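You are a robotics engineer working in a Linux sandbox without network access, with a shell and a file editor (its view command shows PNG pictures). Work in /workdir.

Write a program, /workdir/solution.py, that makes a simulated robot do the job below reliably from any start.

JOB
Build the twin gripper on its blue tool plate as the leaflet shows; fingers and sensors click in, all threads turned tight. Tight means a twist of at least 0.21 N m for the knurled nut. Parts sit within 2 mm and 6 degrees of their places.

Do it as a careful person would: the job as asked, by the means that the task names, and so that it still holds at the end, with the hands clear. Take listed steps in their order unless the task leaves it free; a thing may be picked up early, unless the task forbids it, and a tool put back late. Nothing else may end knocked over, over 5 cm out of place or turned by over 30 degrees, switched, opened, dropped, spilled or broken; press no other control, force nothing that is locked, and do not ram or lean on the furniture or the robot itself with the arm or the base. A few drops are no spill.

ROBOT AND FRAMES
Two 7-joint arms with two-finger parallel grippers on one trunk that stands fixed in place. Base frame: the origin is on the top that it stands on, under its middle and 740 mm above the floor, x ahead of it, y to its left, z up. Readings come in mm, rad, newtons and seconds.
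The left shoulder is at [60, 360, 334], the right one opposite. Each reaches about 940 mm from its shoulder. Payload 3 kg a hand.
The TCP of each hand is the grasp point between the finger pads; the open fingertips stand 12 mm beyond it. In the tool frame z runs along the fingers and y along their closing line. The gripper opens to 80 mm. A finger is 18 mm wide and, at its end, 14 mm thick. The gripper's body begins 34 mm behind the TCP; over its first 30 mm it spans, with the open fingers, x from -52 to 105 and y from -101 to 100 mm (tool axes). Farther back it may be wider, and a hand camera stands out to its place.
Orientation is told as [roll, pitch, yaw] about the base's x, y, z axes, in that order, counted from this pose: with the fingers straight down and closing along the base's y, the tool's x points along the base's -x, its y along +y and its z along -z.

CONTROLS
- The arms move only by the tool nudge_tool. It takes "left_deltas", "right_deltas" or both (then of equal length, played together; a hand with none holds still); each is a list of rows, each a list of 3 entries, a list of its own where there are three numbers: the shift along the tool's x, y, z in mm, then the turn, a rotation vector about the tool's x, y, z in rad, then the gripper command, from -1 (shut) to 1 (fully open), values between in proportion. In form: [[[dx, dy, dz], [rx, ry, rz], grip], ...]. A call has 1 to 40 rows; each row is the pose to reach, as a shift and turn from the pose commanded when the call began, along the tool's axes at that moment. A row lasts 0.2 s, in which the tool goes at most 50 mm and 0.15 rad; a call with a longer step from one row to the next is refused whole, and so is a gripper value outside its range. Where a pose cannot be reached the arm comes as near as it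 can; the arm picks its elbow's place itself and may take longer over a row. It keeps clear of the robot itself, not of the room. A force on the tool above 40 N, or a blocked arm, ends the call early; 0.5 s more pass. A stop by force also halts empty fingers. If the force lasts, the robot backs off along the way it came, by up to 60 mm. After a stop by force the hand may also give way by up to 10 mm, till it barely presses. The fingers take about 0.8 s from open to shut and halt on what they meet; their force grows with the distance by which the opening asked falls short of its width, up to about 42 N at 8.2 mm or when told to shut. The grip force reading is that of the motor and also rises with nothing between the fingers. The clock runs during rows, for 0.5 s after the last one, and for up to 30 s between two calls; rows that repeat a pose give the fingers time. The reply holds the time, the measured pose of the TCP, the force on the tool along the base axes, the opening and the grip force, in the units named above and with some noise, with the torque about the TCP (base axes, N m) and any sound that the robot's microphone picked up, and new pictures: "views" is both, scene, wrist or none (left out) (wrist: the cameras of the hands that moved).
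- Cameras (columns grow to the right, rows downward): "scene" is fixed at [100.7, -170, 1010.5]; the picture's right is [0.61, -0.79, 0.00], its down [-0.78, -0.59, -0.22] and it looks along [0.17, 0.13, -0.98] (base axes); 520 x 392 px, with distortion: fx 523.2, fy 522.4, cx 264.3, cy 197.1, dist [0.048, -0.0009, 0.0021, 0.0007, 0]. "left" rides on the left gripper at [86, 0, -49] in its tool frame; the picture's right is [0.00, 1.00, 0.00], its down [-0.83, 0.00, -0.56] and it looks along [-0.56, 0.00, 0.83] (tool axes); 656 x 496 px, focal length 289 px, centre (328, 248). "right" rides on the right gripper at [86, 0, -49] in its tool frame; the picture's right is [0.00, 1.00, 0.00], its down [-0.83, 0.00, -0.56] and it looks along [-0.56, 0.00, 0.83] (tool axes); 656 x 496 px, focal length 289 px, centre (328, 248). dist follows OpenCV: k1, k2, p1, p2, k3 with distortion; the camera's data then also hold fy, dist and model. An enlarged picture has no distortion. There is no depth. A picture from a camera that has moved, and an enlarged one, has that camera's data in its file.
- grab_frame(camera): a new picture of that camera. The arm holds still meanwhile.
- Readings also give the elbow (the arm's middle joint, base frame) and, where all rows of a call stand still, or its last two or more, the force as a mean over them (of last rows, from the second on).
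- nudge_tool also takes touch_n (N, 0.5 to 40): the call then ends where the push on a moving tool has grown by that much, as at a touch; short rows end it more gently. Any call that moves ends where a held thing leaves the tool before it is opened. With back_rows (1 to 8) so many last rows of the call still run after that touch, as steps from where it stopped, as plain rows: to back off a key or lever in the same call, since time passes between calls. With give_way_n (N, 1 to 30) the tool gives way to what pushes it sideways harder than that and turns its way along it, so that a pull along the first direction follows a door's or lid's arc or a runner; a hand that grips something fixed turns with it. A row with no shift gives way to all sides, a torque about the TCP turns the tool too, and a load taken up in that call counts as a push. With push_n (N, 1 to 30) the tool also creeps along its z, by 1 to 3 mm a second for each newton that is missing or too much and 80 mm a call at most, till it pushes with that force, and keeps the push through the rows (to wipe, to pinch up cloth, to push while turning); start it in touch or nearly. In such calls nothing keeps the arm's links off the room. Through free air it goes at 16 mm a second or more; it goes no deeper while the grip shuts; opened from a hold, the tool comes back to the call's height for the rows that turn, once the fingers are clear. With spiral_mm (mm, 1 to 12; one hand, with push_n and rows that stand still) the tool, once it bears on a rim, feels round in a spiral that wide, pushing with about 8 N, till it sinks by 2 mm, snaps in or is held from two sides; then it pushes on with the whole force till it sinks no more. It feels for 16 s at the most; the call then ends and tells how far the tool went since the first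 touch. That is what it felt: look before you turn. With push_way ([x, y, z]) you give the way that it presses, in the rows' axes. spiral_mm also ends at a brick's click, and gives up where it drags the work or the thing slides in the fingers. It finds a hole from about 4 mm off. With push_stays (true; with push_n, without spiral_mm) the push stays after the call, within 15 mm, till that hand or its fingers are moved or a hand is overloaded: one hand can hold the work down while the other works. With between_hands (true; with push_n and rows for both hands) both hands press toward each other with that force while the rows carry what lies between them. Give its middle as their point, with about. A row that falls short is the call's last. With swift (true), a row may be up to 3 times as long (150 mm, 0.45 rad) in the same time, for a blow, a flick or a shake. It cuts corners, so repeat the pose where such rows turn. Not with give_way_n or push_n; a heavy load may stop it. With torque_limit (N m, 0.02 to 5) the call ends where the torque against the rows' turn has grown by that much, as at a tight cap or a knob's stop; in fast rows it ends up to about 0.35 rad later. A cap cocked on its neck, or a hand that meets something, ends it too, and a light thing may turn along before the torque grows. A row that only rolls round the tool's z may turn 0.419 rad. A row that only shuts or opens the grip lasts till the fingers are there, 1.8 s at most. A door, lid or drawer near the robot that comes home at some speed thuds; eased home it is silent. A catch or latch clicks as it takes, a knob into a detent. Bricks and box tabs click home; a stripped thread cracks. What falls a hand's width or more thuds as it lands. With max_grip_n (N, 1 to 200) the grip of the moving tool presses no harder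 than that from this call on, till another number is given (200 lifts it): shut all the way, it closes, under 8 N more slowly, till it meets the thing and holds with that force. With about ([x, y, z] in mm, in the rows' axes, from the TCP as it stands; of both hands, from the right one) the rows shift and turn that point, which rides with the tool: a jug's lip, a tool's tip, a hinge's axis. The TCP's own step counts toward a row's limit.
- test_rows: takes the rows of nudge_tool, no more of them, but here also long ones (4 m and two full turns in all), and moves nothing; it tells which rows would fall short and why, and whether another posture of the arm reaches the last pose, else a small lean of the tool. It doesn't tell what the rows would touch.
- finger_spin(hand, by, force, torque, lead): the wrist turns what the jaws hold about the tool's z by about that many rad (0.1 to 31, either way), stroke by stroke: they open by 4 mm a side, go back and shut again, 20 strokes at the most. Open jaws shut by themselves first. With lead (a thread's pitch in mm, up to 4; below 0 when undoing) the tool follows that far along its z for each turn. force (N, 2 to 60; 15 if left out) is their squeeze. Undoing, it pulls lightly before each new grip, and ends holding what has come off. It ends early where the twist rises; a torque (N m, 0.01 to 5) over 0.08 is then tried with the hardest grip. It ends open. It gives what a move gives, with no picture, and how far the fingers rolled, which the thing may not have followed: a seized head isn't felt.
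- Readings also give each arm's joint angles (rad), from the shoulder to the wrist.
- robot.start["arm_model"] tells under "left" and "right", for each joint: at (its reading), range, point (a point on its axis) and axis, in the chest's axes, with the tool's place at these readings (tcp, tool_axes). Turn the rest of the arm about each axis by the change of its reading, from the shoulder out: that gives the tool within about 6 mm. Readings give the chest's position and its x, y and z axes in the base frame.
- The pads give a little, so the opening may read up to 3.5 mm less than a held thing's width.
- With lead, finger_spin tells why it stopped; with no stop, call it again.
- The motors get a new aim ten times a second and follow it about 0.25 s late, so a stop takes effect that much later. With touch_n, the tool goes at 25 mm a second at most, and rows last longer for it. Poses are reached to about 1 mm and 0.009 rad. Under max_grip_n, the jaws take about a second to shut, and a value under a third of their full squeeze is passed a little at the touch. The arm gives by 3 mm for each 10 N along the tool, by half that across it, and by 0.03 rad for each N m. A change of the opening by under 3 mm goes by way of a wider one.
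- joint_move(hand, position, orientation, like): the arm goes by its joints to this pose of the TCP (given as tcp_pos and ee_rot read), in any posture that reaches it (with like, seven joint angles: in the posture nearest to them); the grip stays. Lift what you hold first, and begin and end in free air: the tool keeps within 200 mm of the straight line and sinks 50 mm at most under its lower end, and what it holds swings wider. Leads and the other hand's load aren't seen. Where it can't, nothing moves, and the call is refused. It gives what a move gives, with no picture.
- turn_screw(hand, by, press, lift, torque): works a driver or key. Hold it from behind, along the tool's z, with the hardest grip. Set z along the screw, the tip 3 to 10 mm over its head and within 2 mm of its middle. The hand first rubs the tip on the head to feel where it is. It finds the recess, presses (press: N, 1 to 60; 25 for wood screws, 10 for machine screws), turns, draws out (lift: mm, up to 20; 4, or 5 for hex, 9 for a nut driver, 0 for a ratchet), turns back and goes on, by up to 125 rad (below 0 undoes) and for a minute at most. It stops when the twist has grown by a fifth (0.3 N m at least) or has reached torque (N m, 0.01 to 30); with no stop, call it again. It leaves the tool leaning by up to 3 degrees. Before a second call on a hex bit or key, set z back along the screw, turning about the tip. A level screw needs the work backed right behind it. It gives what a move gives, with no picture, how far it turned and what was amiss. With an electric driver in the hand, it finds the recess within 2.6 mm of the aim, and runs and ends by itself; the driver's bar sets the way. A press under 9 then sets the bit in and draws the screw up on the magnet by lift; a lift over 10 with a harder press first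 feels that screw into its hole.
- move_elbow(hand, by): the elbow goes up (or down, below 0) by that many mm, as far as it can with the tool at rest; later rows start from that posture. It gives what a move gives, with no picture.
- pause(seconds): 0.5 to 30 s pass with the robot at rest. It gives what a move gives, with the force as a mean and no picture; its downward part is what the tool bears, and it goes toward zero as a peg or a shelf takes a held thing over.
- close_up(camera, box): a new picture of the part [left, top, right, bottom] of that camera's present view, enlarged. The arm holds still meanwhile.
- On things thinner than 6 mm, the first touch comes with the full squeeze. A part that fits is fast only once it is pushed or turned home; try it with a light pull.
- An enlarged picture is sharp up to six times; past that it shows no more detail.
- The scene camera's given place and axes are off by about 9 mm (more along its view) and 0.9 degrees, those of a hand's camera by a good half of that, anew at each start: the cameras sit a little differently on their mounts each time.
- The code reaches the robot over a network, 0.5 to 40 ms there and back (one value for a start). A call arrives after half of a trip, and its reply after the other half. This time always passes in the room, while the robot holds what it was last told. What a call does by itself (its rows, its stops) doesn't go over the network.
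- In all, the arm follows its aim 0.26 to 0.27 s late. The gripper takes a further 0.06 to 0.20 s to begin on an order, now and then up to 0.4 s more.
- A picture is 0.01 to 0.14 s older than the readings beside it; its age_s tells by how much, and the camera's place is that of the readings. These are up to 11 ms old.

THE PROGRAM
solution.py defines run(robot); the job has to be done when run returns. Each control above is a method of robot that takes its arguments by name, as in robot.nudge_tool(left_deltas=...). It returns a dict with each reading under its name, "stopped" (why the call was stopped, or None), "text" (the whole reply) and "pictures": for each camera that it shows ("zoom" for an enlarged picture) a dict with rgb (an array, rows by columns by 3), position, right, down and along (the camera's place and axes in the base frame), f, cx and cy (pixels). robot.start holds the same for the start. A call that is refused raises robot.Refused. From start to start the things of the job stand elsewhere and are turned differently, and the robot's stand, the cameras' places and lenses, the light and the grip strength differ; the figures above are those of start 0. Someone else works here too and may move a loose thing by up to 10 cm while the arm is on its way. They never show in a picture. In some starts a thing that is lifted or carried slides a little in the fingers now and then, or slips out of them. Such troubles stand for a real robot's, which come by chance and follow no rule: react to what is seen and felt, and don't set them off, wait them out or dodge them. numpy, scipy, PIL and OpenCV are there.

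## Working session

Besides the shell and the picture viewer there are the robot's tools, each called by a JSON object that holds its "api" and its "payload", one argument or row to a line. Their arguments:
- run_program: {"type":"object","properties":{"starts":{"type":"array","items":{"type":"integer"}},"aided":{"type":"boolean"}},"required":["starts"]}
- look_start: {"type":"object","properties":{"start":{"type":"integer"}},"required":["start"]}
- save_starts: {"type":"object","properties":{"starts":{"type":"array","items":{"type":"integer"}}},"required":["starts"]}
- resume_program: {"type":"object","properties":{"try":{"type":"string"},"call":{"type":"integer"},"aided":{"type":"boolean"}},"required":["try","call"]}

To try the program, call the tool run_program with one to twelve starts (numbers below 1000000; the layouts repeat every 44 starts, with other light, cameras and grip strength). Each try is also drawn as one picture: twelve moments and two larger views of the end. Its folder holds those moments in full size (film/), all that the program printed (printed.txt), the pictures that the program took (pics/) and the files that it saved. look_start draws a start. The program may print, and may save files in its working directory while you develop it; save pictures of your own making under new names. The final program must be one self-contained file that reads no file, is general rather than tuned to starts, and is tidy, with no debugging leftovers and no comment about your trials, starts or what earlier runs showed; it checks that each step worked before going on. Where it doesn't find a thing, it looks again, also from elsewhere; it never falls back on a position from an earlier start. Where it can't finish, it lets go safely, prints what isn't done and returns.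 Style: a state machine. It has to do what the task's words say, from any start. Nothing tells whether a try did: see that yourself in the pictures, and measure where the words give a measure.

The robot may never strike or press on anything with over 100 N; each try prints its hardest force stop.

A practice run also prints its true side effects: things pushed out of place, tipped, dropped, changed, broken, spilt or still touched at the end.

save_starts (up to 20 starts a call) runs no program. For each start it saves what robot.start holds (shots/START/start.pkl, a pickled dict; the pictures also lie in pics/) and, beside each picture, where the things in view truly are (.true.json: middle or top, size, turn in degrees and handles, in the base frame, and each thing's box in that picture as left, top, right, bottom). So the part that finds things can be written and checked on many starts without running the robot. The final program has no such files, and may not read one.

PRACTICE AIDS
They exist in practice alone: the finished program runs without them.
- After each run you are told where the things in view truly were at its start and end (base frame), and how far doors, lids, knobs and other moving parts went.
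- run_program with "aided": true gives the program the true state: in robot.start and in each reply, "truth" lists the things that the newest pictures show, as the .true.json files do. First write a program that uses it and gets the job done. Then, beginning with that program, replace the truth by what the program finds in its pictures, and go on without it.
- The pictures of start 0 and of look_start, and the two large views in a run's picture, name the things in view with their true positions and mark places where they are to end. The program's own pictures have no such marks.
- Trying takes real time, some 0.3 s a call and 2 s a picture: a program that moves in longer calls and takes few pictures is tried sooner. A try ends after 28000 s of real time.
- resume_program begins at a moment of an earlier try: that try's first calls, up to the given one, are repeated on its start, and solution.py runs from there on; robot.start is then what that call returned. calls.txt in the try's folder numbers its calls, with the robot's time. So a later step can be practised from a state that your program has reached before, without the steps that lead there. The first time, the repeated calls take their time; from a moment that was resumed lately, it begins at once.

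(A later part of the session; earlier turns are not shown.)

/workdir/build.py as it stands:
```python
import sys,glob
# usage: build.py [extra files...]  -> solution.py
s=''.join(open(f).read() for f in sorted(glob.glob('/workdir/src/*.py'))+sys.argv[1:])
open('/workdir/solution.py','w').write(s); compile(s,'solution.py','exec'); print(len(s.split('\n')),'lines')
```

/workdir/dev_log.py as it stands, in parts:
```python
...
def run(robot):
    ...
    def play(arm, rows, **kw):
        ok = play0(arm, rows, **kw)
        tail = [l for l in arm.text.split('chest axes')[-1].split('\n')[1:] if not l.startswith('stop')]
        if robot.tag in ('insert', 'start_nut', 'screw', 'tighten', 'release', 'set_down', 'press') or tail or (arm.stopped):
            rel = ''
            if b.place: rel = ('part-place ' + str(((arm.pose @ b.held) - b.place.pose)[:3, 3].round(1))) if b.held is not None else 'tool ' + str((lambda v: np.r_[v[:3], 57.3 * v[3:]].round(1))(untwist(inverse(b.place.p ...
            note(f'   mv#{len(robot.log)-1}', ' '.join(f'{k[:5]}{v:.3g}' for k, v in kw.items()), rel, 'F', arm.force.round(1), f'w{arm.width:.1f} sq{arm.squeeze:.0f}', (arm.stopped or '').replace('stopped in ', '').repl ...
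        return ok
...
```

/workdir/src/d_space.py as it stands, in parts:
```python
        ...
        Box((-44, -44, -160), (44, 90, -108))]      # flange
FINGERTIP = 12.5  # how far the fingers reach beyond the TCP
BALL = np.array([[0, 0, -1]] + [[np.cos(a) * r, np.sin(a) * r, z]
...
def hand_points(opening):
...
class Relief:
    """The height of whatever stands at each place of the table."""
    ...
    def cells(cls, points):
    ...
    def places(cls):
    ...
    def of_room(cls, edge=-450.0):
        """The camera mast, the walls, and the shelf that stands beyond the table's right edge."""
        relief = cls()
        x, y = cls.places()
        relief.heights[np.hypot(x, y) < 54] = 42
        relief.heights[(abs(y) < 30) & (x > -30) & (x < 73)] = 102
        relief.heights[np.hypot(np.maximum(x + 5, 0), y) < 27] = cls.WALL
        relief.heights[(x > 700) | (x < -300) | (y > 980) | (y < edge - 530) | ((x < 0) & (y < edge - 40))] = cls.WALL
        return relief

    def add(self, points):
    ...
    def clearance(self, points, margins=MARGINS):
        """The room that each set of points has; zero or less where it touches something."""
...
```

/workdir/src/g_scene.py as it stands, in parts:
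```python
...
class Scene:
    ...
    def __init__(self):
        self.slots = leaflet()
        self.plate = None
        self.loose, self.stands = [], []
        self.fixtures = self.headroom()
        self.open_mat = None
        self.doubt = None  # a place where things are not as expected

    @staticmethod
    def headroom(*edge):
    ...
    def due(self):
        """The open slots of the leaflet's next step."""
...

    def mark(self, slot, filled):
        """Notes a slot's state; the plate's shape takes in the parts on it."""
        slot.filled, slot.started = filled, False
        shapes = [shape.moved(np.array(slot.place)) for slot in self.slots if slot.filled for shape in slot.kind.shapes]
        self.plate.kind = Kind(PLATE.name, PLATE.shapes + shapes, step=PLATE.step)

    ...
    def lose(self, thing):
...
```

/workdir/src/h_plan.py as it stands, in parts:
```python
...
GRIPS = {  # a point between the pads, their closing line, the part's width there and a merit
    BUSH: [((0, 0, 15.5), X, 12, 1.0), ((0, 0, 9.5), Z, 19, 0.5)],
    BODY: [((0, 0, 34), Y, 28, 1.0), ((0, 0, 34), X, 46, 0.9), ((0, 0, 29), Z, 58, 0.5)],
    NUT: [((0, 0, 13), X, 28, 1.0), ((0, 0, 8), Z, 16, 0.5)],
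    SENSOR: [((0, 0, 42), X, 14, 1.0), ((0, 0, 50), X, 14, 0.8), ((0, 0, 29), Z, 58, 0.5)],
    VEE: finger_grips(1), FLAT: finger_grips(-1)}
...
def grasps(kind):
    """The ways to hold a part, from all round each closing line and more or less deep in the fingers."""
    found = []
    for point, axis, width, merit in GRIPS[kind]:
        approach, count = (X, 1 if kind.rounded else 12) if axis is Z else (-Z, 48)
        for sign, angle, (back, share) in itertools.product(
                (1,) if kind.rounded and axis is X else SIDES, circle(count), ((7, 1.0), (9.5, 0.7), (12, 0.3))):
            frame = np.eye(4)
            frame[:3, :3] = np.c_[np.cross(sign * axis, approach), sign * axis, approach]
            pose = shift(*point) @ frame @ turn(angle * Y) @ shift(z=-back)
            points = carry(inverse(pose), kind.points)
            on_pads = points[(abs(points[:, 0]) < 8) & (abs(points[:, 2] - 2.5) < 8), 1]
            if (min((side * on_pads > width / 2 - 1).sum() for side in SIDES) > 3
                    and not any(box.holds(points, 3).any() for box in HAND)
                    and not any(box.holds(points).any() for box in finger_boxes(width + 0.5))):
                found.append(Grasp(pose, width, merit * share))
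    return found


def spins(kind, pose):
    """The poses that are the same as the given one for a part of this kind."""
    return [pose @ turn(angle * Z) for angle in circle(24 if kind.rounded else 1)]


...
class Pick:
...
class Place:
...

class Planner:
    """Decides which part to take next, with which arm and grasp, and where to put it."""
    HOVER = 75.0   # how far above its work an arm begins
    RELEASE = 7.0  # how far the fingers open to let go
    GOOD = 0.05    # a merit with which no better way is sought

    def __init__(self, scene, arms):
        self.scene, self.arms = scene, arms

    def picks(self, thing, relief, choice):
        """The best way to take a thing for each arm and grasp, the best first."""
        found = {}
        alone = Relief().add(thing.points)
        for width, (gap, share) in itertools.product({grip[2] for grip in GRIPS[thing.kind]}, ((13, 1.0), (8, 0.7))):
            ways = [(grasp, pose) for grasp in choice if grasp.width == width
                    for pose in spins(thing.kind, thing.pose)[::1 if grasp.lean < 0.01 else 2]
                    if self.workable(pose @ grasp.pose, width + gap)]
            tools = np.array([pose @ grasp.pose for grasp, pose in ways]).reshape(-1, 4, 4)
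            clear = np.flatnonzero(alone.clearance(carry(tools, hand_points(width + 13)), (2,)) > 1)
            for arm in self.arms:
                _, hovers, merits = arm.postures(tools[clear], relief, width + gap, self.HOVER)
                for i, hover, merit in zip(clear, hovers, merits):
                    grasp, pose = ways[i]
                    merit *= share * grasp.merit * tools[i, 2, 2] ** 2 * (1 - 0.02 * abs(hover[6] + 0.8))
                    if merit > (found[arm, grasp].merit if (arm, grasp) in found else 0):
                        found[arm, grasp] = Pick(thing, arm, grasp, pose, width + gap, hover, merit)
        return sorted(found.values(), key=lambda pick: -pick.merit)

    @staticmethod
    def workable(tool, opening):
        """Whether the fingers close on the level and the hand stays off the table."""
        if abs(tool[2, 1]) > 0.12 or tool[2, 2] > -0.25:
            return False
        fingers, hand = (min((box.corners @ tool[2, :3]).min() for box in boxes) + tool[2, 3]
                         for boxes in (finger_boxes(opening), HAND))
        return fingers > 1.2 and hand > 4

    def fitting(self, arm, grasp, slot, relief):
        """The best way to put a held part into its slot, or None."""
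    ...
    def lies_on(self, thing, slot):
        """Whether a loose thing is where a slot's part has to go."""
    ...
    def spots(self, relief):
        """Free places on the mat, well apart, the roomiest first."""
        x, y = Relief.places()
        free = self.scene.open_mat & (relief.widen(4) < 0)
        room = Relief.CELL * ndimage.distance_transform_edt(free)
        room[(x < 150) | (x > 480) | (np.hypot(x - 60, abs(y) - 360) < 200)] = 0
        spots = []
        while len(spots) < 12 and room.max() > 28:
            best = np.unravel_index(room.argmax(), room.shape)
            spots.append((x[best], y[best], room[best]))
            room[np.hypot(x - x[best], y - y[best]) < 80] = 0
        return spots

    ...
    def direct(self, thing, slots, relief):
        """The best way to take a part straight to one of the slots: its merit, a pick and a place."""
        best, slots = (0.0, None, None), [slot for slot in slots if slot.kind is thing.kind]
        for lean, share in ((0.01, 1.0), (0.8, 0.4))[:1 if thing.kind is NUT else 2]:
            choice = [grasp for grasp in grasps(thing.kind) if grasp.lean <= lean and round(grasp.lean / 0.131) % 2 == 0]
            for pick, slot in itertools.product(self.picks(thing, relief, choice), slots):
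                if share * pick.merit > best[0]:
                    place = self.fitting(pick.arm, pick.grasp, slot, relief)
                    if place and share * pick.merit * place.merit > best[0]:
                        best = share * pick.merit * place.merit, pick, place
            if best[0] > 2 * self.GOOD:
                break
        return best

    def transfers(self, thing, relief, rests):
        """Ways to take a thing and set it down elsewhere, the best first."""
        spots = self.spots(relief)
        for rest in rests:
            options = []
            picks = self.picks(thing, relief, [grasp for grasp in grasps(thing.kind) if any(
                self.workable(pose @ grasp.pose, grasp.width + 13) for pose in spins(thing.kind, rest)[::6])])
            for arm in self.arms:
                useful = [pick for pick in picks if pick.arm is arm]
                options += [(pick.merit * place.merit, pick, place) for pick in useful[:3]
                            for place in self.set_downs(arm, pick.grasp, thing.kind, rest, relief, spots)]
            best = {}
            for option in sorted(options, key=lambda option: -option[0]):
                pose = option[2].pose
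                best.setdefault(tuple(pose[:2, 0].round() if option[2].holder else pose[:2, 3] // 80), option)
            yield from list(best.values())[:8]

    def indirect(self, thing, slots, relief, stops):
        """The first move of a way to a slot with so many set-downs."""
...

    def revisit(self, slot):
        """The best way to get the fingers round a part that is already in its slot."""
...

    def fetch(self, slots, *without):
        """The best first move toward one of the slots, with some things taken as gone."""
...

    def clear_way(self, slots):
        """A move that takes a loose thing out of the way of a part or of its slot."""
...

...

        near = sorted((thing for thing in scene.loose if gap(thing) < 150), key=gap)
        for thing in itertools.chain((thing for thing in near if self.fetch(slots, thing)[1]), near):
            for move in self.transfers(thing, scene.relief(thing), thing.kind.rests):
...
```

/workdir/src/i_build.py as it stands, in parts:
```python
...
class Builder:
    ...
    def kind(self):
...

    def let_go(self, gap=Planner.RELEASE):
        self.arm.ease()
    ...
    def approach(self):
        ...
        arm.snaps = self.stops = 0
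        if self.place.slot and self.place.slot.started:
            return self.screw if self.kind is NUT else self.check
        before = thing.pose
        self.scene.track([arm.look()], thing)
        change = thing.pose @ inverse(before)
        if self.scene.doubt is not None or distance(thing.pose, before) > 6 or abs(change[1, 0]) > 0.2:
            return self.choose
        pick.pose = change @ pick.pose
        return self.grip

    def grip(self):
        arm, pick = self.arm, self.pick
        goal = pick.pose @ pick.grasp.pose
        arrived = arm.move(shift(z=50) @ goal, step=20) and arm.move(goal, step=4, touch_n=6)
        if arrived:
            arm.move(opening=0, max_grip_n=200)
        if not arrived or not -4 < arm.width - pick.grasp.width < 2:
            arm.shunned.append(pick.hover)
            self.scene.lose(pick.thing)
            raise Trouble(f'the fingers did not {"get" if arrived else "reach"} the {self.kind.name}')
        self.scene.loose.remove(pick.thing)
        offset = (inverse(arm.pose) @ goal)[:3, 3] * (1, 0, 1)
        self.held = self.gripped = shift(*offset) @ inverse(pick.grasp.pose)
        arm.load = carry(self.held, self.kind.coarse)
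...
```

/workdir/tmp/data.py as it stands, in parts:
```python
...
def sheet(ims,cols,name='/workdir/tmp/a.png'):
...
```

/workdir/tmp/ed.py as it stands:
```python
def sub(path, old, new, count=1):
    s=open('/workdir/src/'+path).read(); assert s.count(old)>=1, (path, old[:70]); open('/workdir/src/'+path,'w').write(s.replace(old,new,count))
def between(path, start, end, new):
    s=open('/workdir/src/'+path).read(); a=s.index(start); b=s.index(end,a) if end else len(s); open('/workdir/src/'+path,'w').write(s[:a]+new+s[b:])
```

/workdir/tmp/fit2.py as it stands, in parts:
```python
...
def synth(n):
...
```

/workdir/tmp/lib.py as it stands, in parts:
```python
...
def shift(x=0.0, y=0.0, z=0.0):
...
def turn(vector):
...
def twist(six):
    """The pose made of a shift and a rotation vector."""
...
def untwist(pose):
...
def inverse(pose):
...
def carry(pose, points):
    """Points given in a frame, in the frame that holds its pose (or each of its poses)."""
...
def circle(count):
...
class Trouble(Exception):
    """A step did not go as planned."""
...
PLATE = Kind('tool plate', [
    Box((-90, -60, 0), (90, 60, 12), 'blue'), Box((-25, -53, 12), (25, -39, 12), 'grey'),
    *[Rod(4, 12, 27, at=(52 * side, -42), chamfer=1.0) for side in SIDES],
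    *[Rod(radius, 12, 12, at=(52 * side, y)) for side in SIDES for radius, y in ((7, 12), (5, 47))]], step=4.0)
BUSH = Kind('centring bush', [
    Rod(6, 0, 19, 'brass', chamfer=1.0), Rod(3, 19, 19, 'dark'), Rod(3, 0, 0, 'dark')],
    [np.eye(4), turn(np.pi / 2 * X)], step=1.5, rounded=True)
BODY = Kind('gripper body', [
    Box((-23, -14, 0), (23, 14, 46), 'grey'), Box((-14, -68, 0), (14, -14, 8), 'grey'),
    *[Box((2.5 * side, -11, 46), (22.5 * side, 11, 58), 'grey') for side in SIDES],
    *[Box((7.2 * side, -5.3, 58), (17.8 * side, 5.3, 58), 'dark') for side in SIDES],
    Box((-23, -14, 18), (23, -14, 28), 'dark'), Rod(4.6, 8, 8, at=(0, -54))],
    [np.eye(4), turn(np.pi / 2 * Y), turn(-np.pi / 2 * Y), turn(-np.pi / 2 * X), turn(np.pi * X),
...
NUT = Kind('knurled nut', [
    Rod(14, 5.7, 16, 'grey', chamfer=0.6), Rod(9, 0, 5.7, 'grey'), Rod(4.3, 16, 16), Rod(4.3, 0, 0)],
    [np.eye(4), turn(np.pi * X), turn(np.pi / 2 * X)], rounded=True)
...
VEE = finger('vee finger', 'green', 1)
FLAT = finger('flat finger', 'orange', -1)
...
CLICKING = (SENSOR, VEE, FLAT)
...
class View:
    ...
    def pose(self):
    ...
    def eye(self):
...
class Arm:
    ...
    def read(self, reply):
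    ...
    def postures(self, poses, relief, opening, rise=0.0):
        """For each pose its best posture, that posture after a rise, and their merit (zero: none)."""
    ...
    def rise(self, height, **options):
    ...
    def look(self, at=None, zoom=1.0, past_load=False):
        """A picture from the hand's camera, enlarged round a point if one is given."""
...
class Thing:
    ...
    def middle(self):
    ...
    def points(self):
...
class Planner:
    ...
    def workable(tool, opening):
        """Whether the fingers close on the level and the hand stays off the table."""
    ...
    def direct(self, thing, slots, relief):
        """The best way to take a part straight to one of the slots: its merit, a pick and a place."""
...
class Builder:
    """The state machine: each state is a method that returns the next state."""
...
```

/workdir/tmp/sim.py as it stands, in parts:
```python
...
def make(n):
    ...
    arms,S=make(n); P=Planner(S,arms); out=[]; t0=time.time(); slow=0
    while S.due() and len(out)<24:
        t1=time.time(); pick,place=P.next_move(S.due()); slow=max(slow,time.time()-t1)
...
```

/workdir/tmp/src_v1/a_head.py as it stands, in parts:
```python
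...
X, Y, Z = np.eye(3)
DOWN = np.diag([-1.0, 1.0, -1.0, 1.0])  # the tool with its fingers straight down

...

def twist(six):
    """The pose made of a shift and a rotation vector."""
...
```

```bash
cd /workdir && PYTHONPATH=tmp python - <<'E'
from ed import *
sub('d_space.py','''"""The camera mast, the walls, and the shelf that stands beyond the table's right edge."""
        relief = cls()
        x, y = cls.places()
''','''"""The arms' feet, the camera mast, the walls, and the shelf that stands beyond the table's right edge."""
        relief = cls()
        x, y = cls.places()
        relief.heights[np.hypot(x - FOOT[0], abs(y) - FOOT[1]) < 78] = 15
''')
sub('d_space.py',"FINGERTIP = 12.5","FOOT = 60, 360     # where the left arm stands; the right one is opposite\nFINGERTIP = 12.5 ")
sub('h_plan.py',"np.hypot(x - 60, abs(y) - 360)","np.hypot(x - FOOT[0], abs(y) - FOOT[1])")
sub('g_scene.py','''        self.doubt = None  # a place where things are not as expected
''','''        self.doubt = None         # a place where things are not as expected
        self.dragged = np.eye(4)  # how far the robot has moved the plate, in the plate's own frame
''')
sub('g_scene.py','''    def mark(self''','''    @contextlib.contextmanager
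    def plate_at(self, pose):
        """Supposes for a while that the plate lay elsewhere."""
        before, self.plate.pose = self.plate.pose, pose
        yield
        self.plate.pose = before

    def mark(self''')
sub('h_plan.py','''def spins(kind, pose):''','''def upright_grasps(kind):
    return [grasp for grasp in grasps(kind) if grasp.lean < 0.01]


def spins(kind, pose):''')
sub('h_plan.py','''    GOOD = 0.05    # a merit with which no better way is sought
''','''    GOOD = 0.05    # a merit with which no better way is sought
    CRAMPED = 0.12  # the merit of a slot under which the plate had better be moved
''')
between('h_plan.py','    def revisit(self','    def fetch(self','''    def reach_in(self, slot, relief):
        """The best way to get upright fingers round a part in its slot."""
        best = 0.0, None, None
        for arm, grasp in itertools.product(self.arms, upright_grasps(slot.kind)):
            place = self.fitting(arm, grasp, slot, relief) if grasp.merit > best[0] else None
            if place and grasp.merit * place.merit > best[0]:
                best = grasp.merit * place.merit, Pick(Thing(slot.kind, place.pose), arm, grasp, place.pose,
                                                       grasp.width + self.RELEASE, place.hover, place.merit), place
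        return best

    def access(self, slot):
        """How well a hand gets at a slot once the parts before it are fitted, loose things aside."""
        scene = self.scene
        relief = scene.relief(slot, *scene.loose)
        for other in scene.slots:
            if other.step < slot.step or (other.step == slot.step and other.kind is not slot.kind is FLAT):
                relief.add(carry(scene.seat(other), other.kind.points))
        return self.reach_in(slot, relief)[0]

    def plate_goals(self):
        """Poses close by to which the plate can slide, each with its track and the loose things on that."""
        scene, plate = self.scene, self.scene.plate
        fixed = scene.relief(plate, *scene.loose)
        offsets = [(0, 0)] + [(length * np.cos(angle), length * np.sin(angle)) for length in (22, 40) for angle in circle(12)]
        for yaw, offset in itertools.product((0, -0.35, 0.35), offsets):
            way = untwist(inverse(scene.dragged) @ shift(*offset) @ turn(yaw * Z))
            track = np.vstack([carry(plate.pose @ twist(share * way), PLATE.points[::3]) for share in (0.3, 0.65, 1)])
            if fixed.clearance(track, (4,)) > 0 and scene.open_mat[Relief.cells(track)].all():
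                swept = Relief().add(track)
                yield plate.pose @ twist(way), track, [thing for thing in scene.loose if swept.clearance(thing.points, (6,)) < 0]

    def drag(self, handles, goal):
        """The best way to slide the plate to a pose by one of the parts on it."""
        best = 0.0, None, None
        with self.scene.plate_at(goal):
            relief = self.scene.relief()
            for slot, pick in handles:
                seat = self.scene.seat(slot)
                _, (hover,), (merit,) = pick.arm.postures(seat @ pick.grasp.pose, relief, pick.opening, self.HOVER)
                if abs(hover - pick.hover).max() < 0.8 and pick.merit * merit > best[0]:
                    best = pick.merit * merit, pick, Place(seat, hover, merit, self.scene.plate, slot)
        return best

    def shift_plate(self, due):
        """If some slots are cramped and it is time to see to them: a move toward a better place for the plate."""
        scene, best = self.scene, (0.0, None, None)
        access = {slot: self.access(slot) for slot in scene.slots if not slot.filled}
        if min(access.values()) > self.CRAMPED or any(access[slot] > self.CRAMPED for slot in due if slot.kind not in CLICKING):
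            return best

        def ease(slot, merit):  # a nut can only be turned from straight above
            return np.clip(merit / (2 * self.CRAMPED), 0.003 if slot.kind is NUT else 0.1, 1)

        handles = [(slot, pick) for slot in scene.slots if slot.filled and slot.kind is BODY
                   for pick in self.picks(Thing(BODY, scene.seat(slot)), scene.relief(), upright_grasps(BODY))]
        to_beat = 2.5 * np.prod([ease(*item) for item in access.items()])
        for goal, track, in_way in self.plate_goals() if handles else ():
            value = 0.3 ** len(in_way)
            with scene.plate_at(goal):
                for slot in sorted(access, key=access.get):
                    value *= ease(slot, self.access(slot)) if value > to_beat else 0
            move = self.drag(handles, goal) if value > to_beat else (0.0, None, None)
            if move[1] and in_way:
                move = self.move_aside(in_way[0], track)
            if move[1]:
                best, to_beat = move, 1.15 * value
        return best

    def move_aside(self, thing, *keep_free):
        """The best way to set a thing down elsewhere."""
        relief = self.scene.relief(thing)
        return next(self.transfers(thing, relief, thing.kind.rests, *keep_free), (0.0, None, None))

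''')
sub('h_plan.py','''    def transfers(self, thing, relief, rests):
        """Ways to take a thing and set it down elsewhere, the best first."""
        spots = self.spots(relief)
''','''    def transfers(self, thing, relief, rests, keep_free=np.zeros((0, 3))):
        """Ways to take a thing and set it down elsewhere, the best first."""
        spots = self.spots(Relief(relief.heights).add(keep_free))
''')
between('h_plan.py','        for thing in itertools.chain((thing for thing in near',None,'''        helpful = (thing for thing in near if self.fetch(slots, thing)[1])
        moves = (self.move_aside(thing) for thing in itertools.chain(helpful, near))
        return next((move for move in moves if move[1]), (0.0, None, None))

    def next_move(self, slots):
        """A pick and a place that bring the job on; both None if there is no way."""
        started = [slot for slot in slots if slot.started]
        move = self.shift_plate(started or slots)
        if not move[1]:
            move = self.reach_in(started[0], self.scene.relief(started[0])) if started else self.fetch(slots)
        return (move if move[1] else self.clear_way(slots))[1:]
''')
sub('h_plan.py',"for grasp in grasps(thing.kind) if grasp.lean <= lean and","for grasp in grasps(thing.kind) if grasp.lean <= lean and")
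sub('i_build.py','''        if self.place.slot and self.place.slot.started:
            return self.screw if self.kind is NUT else self.check
        before = thing.pose
''','''        if self.place.slot and self.place.slot.started:
            return self.screw if self.kind is NUT else self.check
        dragging = self.place.slot and self.place.slot.filled
        thing = self.scene.plate if dragging else thing
        before = thing.pose
''')
sub('i_build.py','''        return self.grip

    def grip(self):
        arm, pick = self.arm, self.pick
        goal = pick.pose @ pick.grasp.pose
        arrived = arm.move(shift(z=50) @ goal, step=20) and arm.move(goal, step=4, touch_n=6)
        if arrived:
            arm.move(opening=0, max_grip_n=200)
        if not arrived or not -4 < arm.width - pick.grasp.width < 2:
            arm.shunned.append(pick.hover)
            self.scene.lose(pick.thing)
            raise Trouble(f'the fingers did not {"get" if arrived else "reach"} the {self.kind.name}')
        self.scene.loose.remove(pick.thing)
        offset = (inverse(arm.pose) @ goal)[:3, 3] * (1, 0, 1)
''','''        return self.drag if dragging else self.grip

    def drag(self):
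        """Takes the plate by a body and slides it a little, to where the hands get at all its slots."""
        arm, pick, plate = self.arm, self.pick, self.scene.plate
        before = plate.pose
        self.close_on_part()
        start = arm.pose
        arm.move(self.place.pose @ pick.grasp.pose, step=2, roll=0.02, touch_n=15)
        way = untwist(inverse(before) @ arm.pose @ inverse(start) @ before)
        plate.pose = before @ twist(way * (1, 1, 0, 0, 0, 1))
        self.let_go(13)
        arm.rise(Planner.HOVER, step=15)
        self.scene.track([arm.look()], plate)
        self.scene.dragged = self.scene.dragged @ inverse(before) @ plate.pose
        return self.choose

    def grip(self):
        arm, pick = self.arm, self.pick
        self.close_on_part()
        self.scene.loose.remove(pick.thing)
        offset = (inverse(arm.pose) @ pick.pose @ pick.grasp.pose)[:3, 3] * (1, 0, 1)
''')
sub('i_build.py','''    def let_go(self''','''    def close_on_part(self):
        """Goes down to the chosen part and shuts the fingers on it."""
        arm, pick = self.arm, self.pick
        goal = pick.pose @ pick.grasp.pose
        arrived = arm.move(shift(z=50) @ goal, step=20) and arm.move(goal, step=4, touch_n=6)
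        if arrived:
            arm.move(opening=0, max_grip_n=200)
        if not arrived or not -4 < arm.width - pick.grasp.width < 2:
            arm.shunned.append(pick.hover)
            self.scene.lose(pick.thing)
            raise Trouble(f'the fingers did not {"get" if arrived else "reach"} the {self.kind.name}')

    def let_go(self''')
E
cd tmp && cat > fit3.py <<'E'
from fit2 import *
for n in map(int,sys.argv[1:]):
    arms,S=synth(n); P=Planner(S,arms); S.open_mat=S.fixtures.heights<0; out=[]
    while S.due():
        t0=time.time(); m,pick,place=P.shift_plate(S.due())
        if pick:
            g=place.pose@shift(*-np.array(place.slot.place)); S.dragged=S.dragged@inverse(S.plate.pose)@g
            out.append(f'[{pick.arm.side[0]}{pick.grasp.width} {(g-S.plate.pose)[:2,3].round()} {untwist(S.dragged)[5]*57.3:.0f} m{m:.2f} {time.time()-t0:.0f}s]'); S.plate.pose=g; continue
        sl=max(S.due(),key=lambda s:P.access(s)-(s.kind is FLAT)*9); out.append(f'{P.access(sl)*100:.0f}'+('' if time.time()-t0<4 else f'<{time.time()-t0:.0f}s>')); S.mark(sl,True)
    print(n,*out,flush=True)
E
(python fit3.py 1 2 7 10 13 19 > o1.txt 2>&1 & python fit3.py 27 34 36 43 41 30 0 > o2.txt 2>&1; wait); cat o1.txt o2.txt
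```

```text
1 29<7s> 8<4s> 87<4s> [l28 [39.  9.] 20 m0.20 51s] 77 36 29 63 63 91 75 45 11
2 29 29 87 84 36 [l28 [-12.  19.] 0 m0.19 3s] 31 63 63 91 91 45 32
7 29<5s> 26<5s> 87<6s> 75<4s> 36<4s> [r46 [21. -7.] 0 m0.18 7s] 33 63<4s> 63 91<5s> 75 32 32
10 29 26 87 51 36 33 63 11 91 48 45 32
13 29<4s> 26<4s> 87<4s> 19 33 [l28 [40.  1.] -20 m0.20 33s] 9<19s> 61 25 91 71 32 9
19 24<4s> 7 69 12<4s> 36 33 [r28 [ 34. -22.] -0 m0.16 24s] 56 30 91 74 45 25
27 29<6s> 20 87 36<4s> 36 20 [l28 [40. -1.] 0 m0.20 14s] 63 32 91 45 32 32
34 29<4s> 15<4s> 87<4s> [l28 [ 33. -22.] -0 m0.14 28s] 77 36 26 63 63 91 75 32 17
36 29 29 87 84 36 [l28 [-22.  -1.] 0 m0.19 3s] 32 51 50 91 91 32 32
43 29 29 87 77 36 [l28 [18. 13.] -20 m0.20 12s] 36 63 57 91 75 32 32
41 29 29 87 77 36 36 63 28 91 75 32 32
30 29 29 87 75 36 36 50 49 91 88 32 32
0 29 29 87 85 36 36 63 63 91 91 32 30
```

```bash
cd /workdir && PYTHONPATH=tmp python - <<'E'
from ed import *
sub('h_plan.py','''        for other in scene.slots:
            if other.step < slot.step or (other.step == slot.step and other.kind is not slot.kind is FLAT):
                relief.add(carry(scene.seat(other), other.kind.points))
''','''        for earlier in scene.slots[:scene.slots.index(slot)]:
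            relief.add(carry(scene.seat(earlier), earlier.kind.points))
''')
E
cd tmp; (timeout 500 python sim.py 13 19 0 > o1.txt 2>&1 & timeout 500 python sim.py 3 4 21 > o2.txt 2>&1; wait); cat o1.txt o2.txt
```

```text
Traceback (most recent call last):
  File "/workdir/tmp/sim.py", line 21, in <module>
    S.loose.remove(pick.thing); tilt=np.degrees(np.arccos(-np.clip((pick.pose@pick.grasp.pose)[2,2],-1,1)))
    ~~~~~~~~~~~~~~^^^^^^^^^^^^
ValueError: list.remove(x): x not in list
3 66s/18s lbus:69/42 lbus:62/42 lbod:84/96 lbod:75/85 lnut:100/36s60 lnut:41/36s60 lsen:100/28 lsen:99/15 lfla:58/90 rveeL30:58/68 rvee>stand:99/46 lveeL15:62/31 STUCK(the flat finger on the right,picks 6 at [ 349. -385.    8.])
4 132s/51s lbus:58/42 lbus:37/42 lbod:80/96 lbodL30:42/41 lnut:100/36s60 rnut>setL8:96/100 lnut:100/21s30 rsen:100/33 rsenL30:44/45 lfla:79/100 lvee:71/100 rvee>setL30:59/10 lvee:97/45 rfla>standL52:16/100 rflaL45:39/29
21 183s/12s lbus:57/42 lbus:44/42 rbod:88/96 lbodL15:47/84 lnut:81/36s60 lfla>standL23:82/82 lfla>stand:83/91 lfla>stand:90/91 lfla>stand:90/91 lfla>stand:90/91 lfla>stand:90/91 lfla>stand:90/91 lfla>stand:90/91 lfla>stand:90/91 lfla>stand:90/91 lfla>stand:90/91 lfla>stand:90/91 lfla>stand:90/91 lfla>stand:90/91 lfla>stand:90/91 lfla>stand:90/91 lfla>stand:90/91 lfla>stand:90/91 lfla>stand:90/91
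```

```bash
cd /workdir/tmp && python - <<'E'
s=open('sim.py').read()
s=s.replace("        S.loose.remove(pick.thing); tilt","""        if place.slot and place.slot.filled:
            g=place.pose@shift(*-np.array(place.slot.place)); S.dragged=S.dragged@inverse(S.plate.pose)@g; out.append(f'DRAG{(g-S.plate.pose)[:2,3].round()}'); S.plate.pose=g; continue
        S.loose.remove(pick.thing); tilt""").replace("len(out)<24","len(out)<20")
open('sim.py','w').write(s)
E
cat > show.py <<'E'
from sim import *
ims=[]
for n in sys.argv[1:]:
    arms,S=make(n); H=S.relief().heights
    a,b=Relief.cells(np.array([[0,-620.],[600,300.]]))
    im=cv2.applyColorMap((np.sqrt(H[a[0]:a[1],b[0]:b[1]].clip(0,120)/120)*255).astype(np.uint8),cv2.COLORMAP_VIRIDIS); im=cv2.resize(im[::-1,::-1],None,fx=1.6,fy=1.6,interpolation=0)
    for t in S.loose:
        m=t.middle; cv2.putText(im,t.kind.name.replace(' finger','').split()[-1]+f' {m[0]:.0f},{m[1]:.0f}',(int((300-m[1])*.8)+8,int((600-m[0])*.8)-8),0,.35,(255,255,255),1)
    cv2.putText(im,n,(3,14),0,.5,(0,0,255),1); ims.append(im)
sheet(ims,min(2,len(ims)))
E
python show.py 21 3
```

```text
(no output)
```

View /workdir/tmp/a.png

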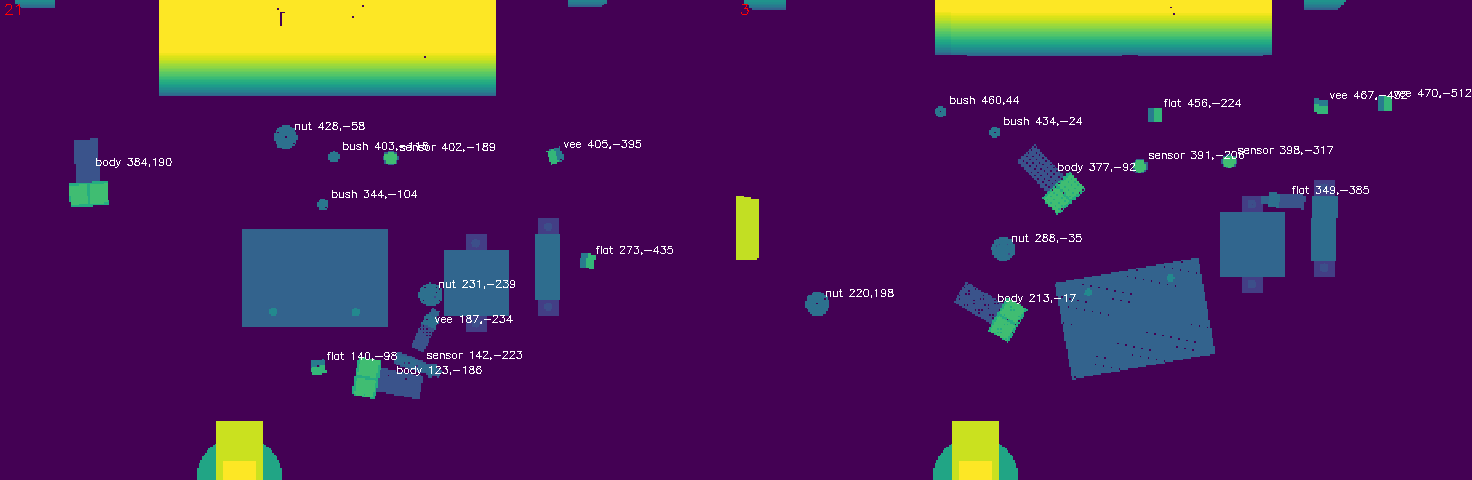

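```bash
cd /workdir/tmp && cat > d2.py <<'E'
from sim import *
def desc(p):
    t=p.pose@p.grasp.pose
    return f'{p.arm.side[0]} w{p.grasp.width} lean{p.grasp.lean*57.3:.0f} tilt{np.degrees(np.arccos(-t[2,2])):.0f} open{p.opening} m{p.merit:.2f} z{t[2,3]:.0f} x{t[:3,0].round(1)}'
def near(S,x,y): return min(S.loose,key=lambda t:np.hypot(*(t.middle[:2]-(x,y))))
if __name__=='__main__':
  arms,S=make('21'); P=Planner(S,arms)
  for sl in S.slots[:5]: S.mark(sl,True)
  S.loose=[t for t in S.loose if t.kind not in(BUSH,BODY) and t is not near(S,428,-58)]
  nut,vee,sen=near(S,231,-239),near(S,187,-234),near(S,142,-223)
  for th,wo in((nut,()),(nut,(vee,)),(vee,()),(vee,(sen,)),(vee,(sen,nut)),(sen,()),(sen,(vee,))):
    t0=time.time(); ps=P.picks(th,S.relief(th,*wo),grasps(th.kind)); print(th.kind.name,[w.kind.name for w in wo],len(ps),round(time.time()-t0,1))
    for p in ps[:4]: print('    ',desc(p))
  arms,S=make('3'); P=Planner(S,arms)
  for sl in S.slots[:11]: S.mark(sl,True)
  th=near(S,349,-385); S.loose=[th]; print(th.pose.round(2))
  for p in P.picks(th,S.relief(th),grasps(th.kind)): print('    ',desc(p))
E
python d2.py
```

```text
knurled nut [] 0 0.8
knurled nut ['vee finger'] 36 1.2
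     l w28 lean0 tilt0 open41 m0.44 z20 x[0. 1. 0.]
     l w28 lean8 tilt8 open41 m0.43 z20 x[0.  1.  0.1]
     l w28 lean15 tilt15 open41 m0.41 z20 x[0.  1.  0.3]
     l w28 lean23 tilt23 open41 m0.38 z19 x[0.  0.9 0.4]
vee finger [] 0 1.5
vee finger ['sleeve sensor'] 0 0.6
vee finger ['sleeve sensor', 'knurled nut'] 0 0.6
sleeve sensor [] 3 1.2
     l w14 lean68 tilt24 open27 m0.06 z18 x[ 0.3  0.9 -0.4]
     l w14 lean68 tilt24 open27 m0.05 z18 x[-0.3 -0.9  0.4]
     l w14 lean60 tilt32 open27 m0.04 z18 x[-0.3 -0.8  0.5]
sleeve sensor ['vee finger'] 36 1.4
     l w14 lean90 tilt2 open27 m0.62 z15 x[ 0.3  0.9 -0. ]
     l w14 lean98 tilt6 open27 m0.62 z17 x[0.3 0.9 0.1]
     l w14 lean90 tilt2 open27 m0.58 z17 x[ 0.3  0.9 -0. ]
     l w14 lean83 tilt9 open27 m0.57 z17 x[ 0.3  0.9 -0.2]
[[   0.     -1.     -0.06  350.23]
 [   0.      0.06   -1.   -358.13]
 [   1.      0.      0.      8.  ]
 [   0.      0.      0.      1.  ]]
     r w16 lean83 tilt8 open29 m0.03 z16 x[-0.1 -1.  -0.1]
     r w16 lean90 tilt0 open29 m0.03 z16 x[-0.1 -1.   0. ]
     r w16 lean90 tilt0 open29 m0.03 z16 x[ 0.1  1.  -0. ]
     r w16 lean83 tilt8 open29 m0.03 z16 x[0.1 1.  0.1]
     r w16 lean98 tilt8 open29 m0.02 z16 x[ 0.1  1.  -0.1]
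     r w16 lean98 tilt8 open29 m0.02 z16 x[-0.1 -1.   0.1]
```

```bash
cd /workdir/tmp && cat > d3.py <<'E'
from d2 import *
arms,S=make('21'); P=Planner(S,arms)
vee=near(S,187,-234); print(vee.pose.round(2))
for sl in S.slots[:5]: S.mark(sl,True)
R=S.relief(*S.loose)
for g in grasps(VEE):
    t=vee.pose@g.pose
    if P.workable(t,g.width+8) and t[2,2]<-.95: print(g.width,round(g.lean*57.3),t[:3,3].round(),t[:3,0].round(1),R.clearance(carry(t,hand_points(g.width+8))), Relief().add(vee.points).clearance(carry(t,hand_points(g.width+13)),(2,)))
arms,S=make('3'); P=Planner(S,arms)
for sl in S.slots[:11]: S.mark(sl,True)
th=near(S,349,-385); S.loose=[th]; R=S.relief(th); sl=S.due()
print(P.access(sl[0]), desc(P.reach_in(sl[0],R)[1]))
for m,p,q in itertools.islice(P.transfers(th,R,FLAT.rests),4):
    t2=Thing(FLAT,q.pose); print(round(m,3),desc(p),q.pose[:3,3].round(),q.pose[:3,2].round(1))
    for m,p,q in itertools.islice(P.transfers(t2,R,FLAT.rests[:1]),4):
        print('      ',round(m,3),desc(p),q.pose[:3,3].round(),q.pose[:3,0].round(1),P.direct(Thing(FLAT,q.pose),sl,R)[0])
E
python d3.py
```

```text
[[  -0.     -0.43   -0.9   211.36]
 [   0.     -0.9     0.43 -245.17]
 [  -1.      0.      0.      8.  ]
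 [   0.      0.      0.      1.  ]]
16 83 [ 182. -231.   16.] [-0.9  0.4 -0.1] 4.0 2.0
16 90 [ 183. -232.   16.] [-0.9  0.4  0. ] -7.0 2.0
16 98 [ 185. -232.   16.] [-0.9  0.4  0.1] -22.143143 2.0
16 98 [ 185. -232.   16.] [ 0.9 -0.4 -0.1] -22.143143 2.0
16 90 [ 183. -232.   16.] [ 0.9 -0.4 -0. ] -7.0 2.0
16 83 [ 182. -231.   16.] [ 0.9 -0.4  0.1] 4.0 2.0
16 83 [ 170. -225.   16.] [-0.9  0.4 -0.1] 9.28965 2.0
16 90 [ 172. -226.   16.] [-0.9  0.4  0. ] 8.0 2.0
16 98 [ 173. -227.   16.] [-0.9  0.4  0.1] 4.0 2.0
16 98 [ 173. -227.   16.] [ 0.9 -0.4 -0.1] 4.0 2.0
16 90 [ 172. -226.   16.] [ 0.9 -0.4 -0. ] 8.0 2.0
16 83 [ 170. -225.   16.] [ 0.9 -0.4  0.1] 9.28965 2.0
53 90 [ 187. -234.   16.] [0.4 0.9 0. ] -10.0 2.0
53 90 [ 187. -234.   18.] [0.4 0.9 0. ] -7.5 2.0
53 90 [ 187. -234.   16.] [-0.4 -0.9  0. ] -10.0 2.0
53 90 [ 187. -234.   18.] [-0.4 -0.9  0. ] -7.5 2.0
0.40249223594996214 l w16 lean0 tilt0 open23.0 m0.40 z99 x[-0.2  1.   0. ]
0.027 r w16 lean90 tilt0 open29 m0.03 z16 x[-0.1 -1.   0. ] [362.  74.   8.] [-1.  0.  0.]
0.027 r w16 lean90 tilt0 open29 m0.03 z16 x[-0.1 -1.   0. ] [282.  86.   8.] [-1.  0.  0.]
0.027 r w16 lean90 tilt0 open29 m0.03 z16 x[-0.1 -1.   0. ] [169. 149.   8.] [ 0.9 -0.5  0. ]
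0.027 r w16 lean90 tilt0 open29 m0.03 z16 x[-0.1 -1.   0. ] [424. 126.   8.] [-1.  0.  0.]
```

```bash
cd /workdir && PYTHONPATH=tmp python - <<'E'
from ed import *
sub('h_plan.py',"((7, 1.0), (9.5, 0.7), (12, 0.3))):","((7, 1.0), (9.5, 0.7), (12, 0.4), (14.3, 0.2))):")
between('h_plan.py','    def picks(self','    @staticmethod\n    def workable','''    def picks(self, thing, relief, choice, styles=((13, 0, 1.0), (8, 0, 0.7))):
        """The best way to take a thing for each arm and grasp, the best first.

        A style tells how much wider the fingers open, how far the thing turns as they shut, and a merit.
        """
        found = {}
        alone = Relief().add(thing.points)
        for width, (gap, skew, share) in itertools.product({grip[2] for grip in GRIPS[thing.kind]}, styles):
            ways = [(grasp, turned((pose @ grasp.pose)[:3, 3], skew) @ pose) for grasp in choice if grasp.width == width
                    for pose in spins(thing.kind, thing.pose)[::1 if grasp.lean < 0.01 else 2]
                    if width + gap <= 80 and self.workable(pose @ grasp.pose, width + gap)]
            tools = np.array([pose @ grasp.pose for grasp, pose in ways]).reshape(-1, 4, 4)
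            clear = np.flatnonzero(alone.clearance(carry(tools, hand_points(width + max(gap, 13))), (2,)) > 1)
            for arm in self.arms:
                _, hovers, merits = arm.postures(tools[clear], relief, width + gap, self.HOVER)
                for i, hover, merit in zip(clear, hovers, merits):
                    grasp, pose = ways[i]
                    merit *= share * grasp.merit * tools[i, 2, 2] ** 2 * (1 - 0.02 * abs(hover[6] + 0.8))
                    if merit > (found[arm, grasp].merit if (arm, grasp) in found else 0):
                        found[arm, grasp] = Pick(thing, arm, grasp, pose, width + gap, hover, merit)
        return sorted(found.values(), key=lambda pick: -pick.merit)

''')
sub('a_head.py','''def twist(six)''','''def turned(point, angle):
    """The pose that turns things about the vertical through a point."""
    return shift(*point) @ turn(angle * Z) @ shift(*-point)


def twist(six)''')
between('h_plan.py','    def transfers(self','            for arm in self.arms:\n                useful','''    def transfers(self, thing, relief, rests, keep_free=NO_POINTS):
        """Ways to take a thing and set it down elsewhere, the best first."""
        taken = self.scene.relief().add(keep_free)
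        spots = self.spots(taken)
        for rest in rests:
            options = []
            choice = [grasp for grasp in grasps(thing.kind) if any(
                self.workable(pose @ grasp.pose, grasp.width + 13) for pose in spins(thing.kind, rest)[::6])]
            picks = self.picks(thing, relief, choice)
            if not picks and abs(thing.pose[2, 2]) < 0.7:
                picks = self.picks(thing, relief, choice, [(24, skew, 0.3) for skew in (-0.45, -0.25, 0.25, 0.45)])
''')
sub('a_head.py',"DOWN = np.diag","NO_POINTS = np.zeros((0, 3))\nDOWN = np.diag")
between('h_plan.py','    def move_aside(self',None,'''    def move_aside(self, thing, keep_free, depth=2):
        """The best way to set a thing down elsewhere, or else a move that makes way for that."""
        scene = self.scene
        for move in self.transfers(thing, scene.relief(thing), thing.kind.rests, keep_free):
            return move
        for move in self.transfers(thing, scene.relief(*scene.loose), thing.kind.rests, keep_free) if depth else ():
            return self.make_way(move, depth - 1)
        return NO_MOVE

    def make_way(self, move, depth=2):
        """A move that takes one of the loose things out of the way of the given move."""
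        _, pick, place = move
        poses = np.array([pick.pose, place.pose])
        needed = np.vstack([*carry(poses @ pick.grasp.pose, hand_points(pick.opening)), carry(place.pose, pick.thing.kind.points)])
        for thing in self.scene.loose:
            if thing is not pick.thing and Relief().add(thing.points).clearance(needed) < 4:
                move = self.move_aside(thing, needed[needed[:, 2] < 70], depth)
                if move[1]:
                    return move
        return NO_MOVE

    def fetch(self, things, slots, without=()):
        """The best first move of one of the things toward one of the slots, with some others taken as gone."""
        best = NO_MOVE
        for stops, share in enumerate((1.0, 0.4, 0.2)):
            for thing in things:
                others = [other for other in self.scene.loose if other is not thing and other not in without]
                free = [slot for slot in slots if slot.kind is thing.kind
                        and not any(self.lies_on(other, slot) for other in others)]
                if free:
                    merit, pick, place = self.indirect(thing, free, self.scene.relief(thing, *without), stops)
                    best = max(best, (share * merit, pick, place), key=lambda option: option[0])
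            if best[0] > share * self.GOOD:
                break
        return best

    def moves(self, slots):
        """Moves that bring the job on, in the order in which they are wanted."""
        scene, started = self.scene, [slot for slot in slots if slot.started]
        yield self.shift_plate(started or slots)
        for slot in started:
            yield self.reach_in(slot, scene.relief(slot))
        slots = [slot for slot in slots if not slot.started]
        yield self.fetch(scene.loose, slots)
        for move in itertools.chain((self.reach_in(slot, scene.relief(slot, *scene.loose)) for slot in started),
                                    (self.fetch([thing], slots, scene.loose) for thing in scene.loose)):
            yield self.make_way(move) if move[1] else NO_MOVE

    def next_move(self, slots):
        """A pick and a place; both None if there is no way."""
        return next((move for move in self.moves(slots) if move[1]), NO_MOVE)[1:]
''')
s=open('src/h_plan.py').read()
s=s.replace("(0.0, None, None)","NO_MOVE").replace("best = 0.0, None, None","best = NO_MOVE").replace("class Planner:",'NO_MOVE = 0.0, None, None  # a move is a merit, a pick and a place\n\n\nclass Planner:')
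open('src/h_plan.py','w').write(s)
for f in ('e_arm','i_build'):
    s=open(f'src/{f}.py').read(); open(f'src/{f}.py','w').write(s.replace('np.zeros((0, 3))','NO_POINTS'))
E
cd tmp; (timeout 500 python sim.py 13 19 0 30 > o1.txt 2>&1 & timeout 500 python sim.py 3 21 16 38 > o2.txt 2>&1; wait); cat o1.txt o2.txt
```

```text
13 213s/62s lbus:67/42 lbus:27/28 lbod:97/50 DRAG[34. 21.] lbod:55/75 lnut:98/36s60 rnut:64/10s60 lsen:100/63 lsen:63/18 lvee:69/100 rflaL30:64/32 rvee>standL15:92/42 lvee:89/57 rfla>standL38:35/100 lfla:86/11
19 279s/78s rbus:51/34 lbus>setL8:50/84 rbus:70/10 rbod:99/67 DRAG[20. 10.] rbod:76/62 rnut:62/36s60 rnut:27/32s60 rsen:80/27 rsen>setL30:48/100 rsen:56/27 rfla:42/70 rvee:22/69 rfla>standL45:21/84 rfla:61/32 rvee>standL23:21/82 rvee:61/24
3 111s/28s lbus:69/42 lbus:62/42 lbod:84/96 lbod:75/85 lnut:100/36s60 lnut:41/36s60 lsen:100/28 lsen:99/15 lfla:58/90 rveeL30:58/68 rvee>stand:99/46 lveeL15:62/31 rfla>standL68:3/66 lfla:75/40
21 72s/21s lbus:57/42 lbus:44/42 rbod:88/96 lbodL15:47/84 lnut:81/36s60 lvee>setL90:7/100 lnut:44/36s60 rsen:99/63 lsen>setL75:32/74 lsen:92/63 rvee:63/91 lflaL30:58/100 rfla:33/44 rvee>standL68:10/66 lvee:71/45
16 72s/16s lbus:67/42 lbus:61/42 lbod:99/84 lbod:82/84 rnut:100/36s60 lnut:98/36s60 lsen:75/46 lsen>setL98:53/100 rsen>setL75:33/74 rsen:100/44 rvee:62/87 lvee:90/91 rfla:46/28 lfla:36/32
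38 107s/46s rbus:70/42 lbus:43/42 lbod:86/96 lbod:97/75 lnut:58/36s60 rnut:57/36s60 lsen:100/63 lsenL30:46/32 lfla:100/91 lfla:61/84 lvee>standL38:17/89 lvee:90/45 rvee>setL82:13/100 rvee>standL75:37/32 lvee:80/32
```

```bash
cd /workdir && sed -i "s/'set_down', 'press')/'set_down', 'press', 'drag')/" dev_log.py && python build.py dev_record.py dev_log.py
```

```text
2244 lines
```

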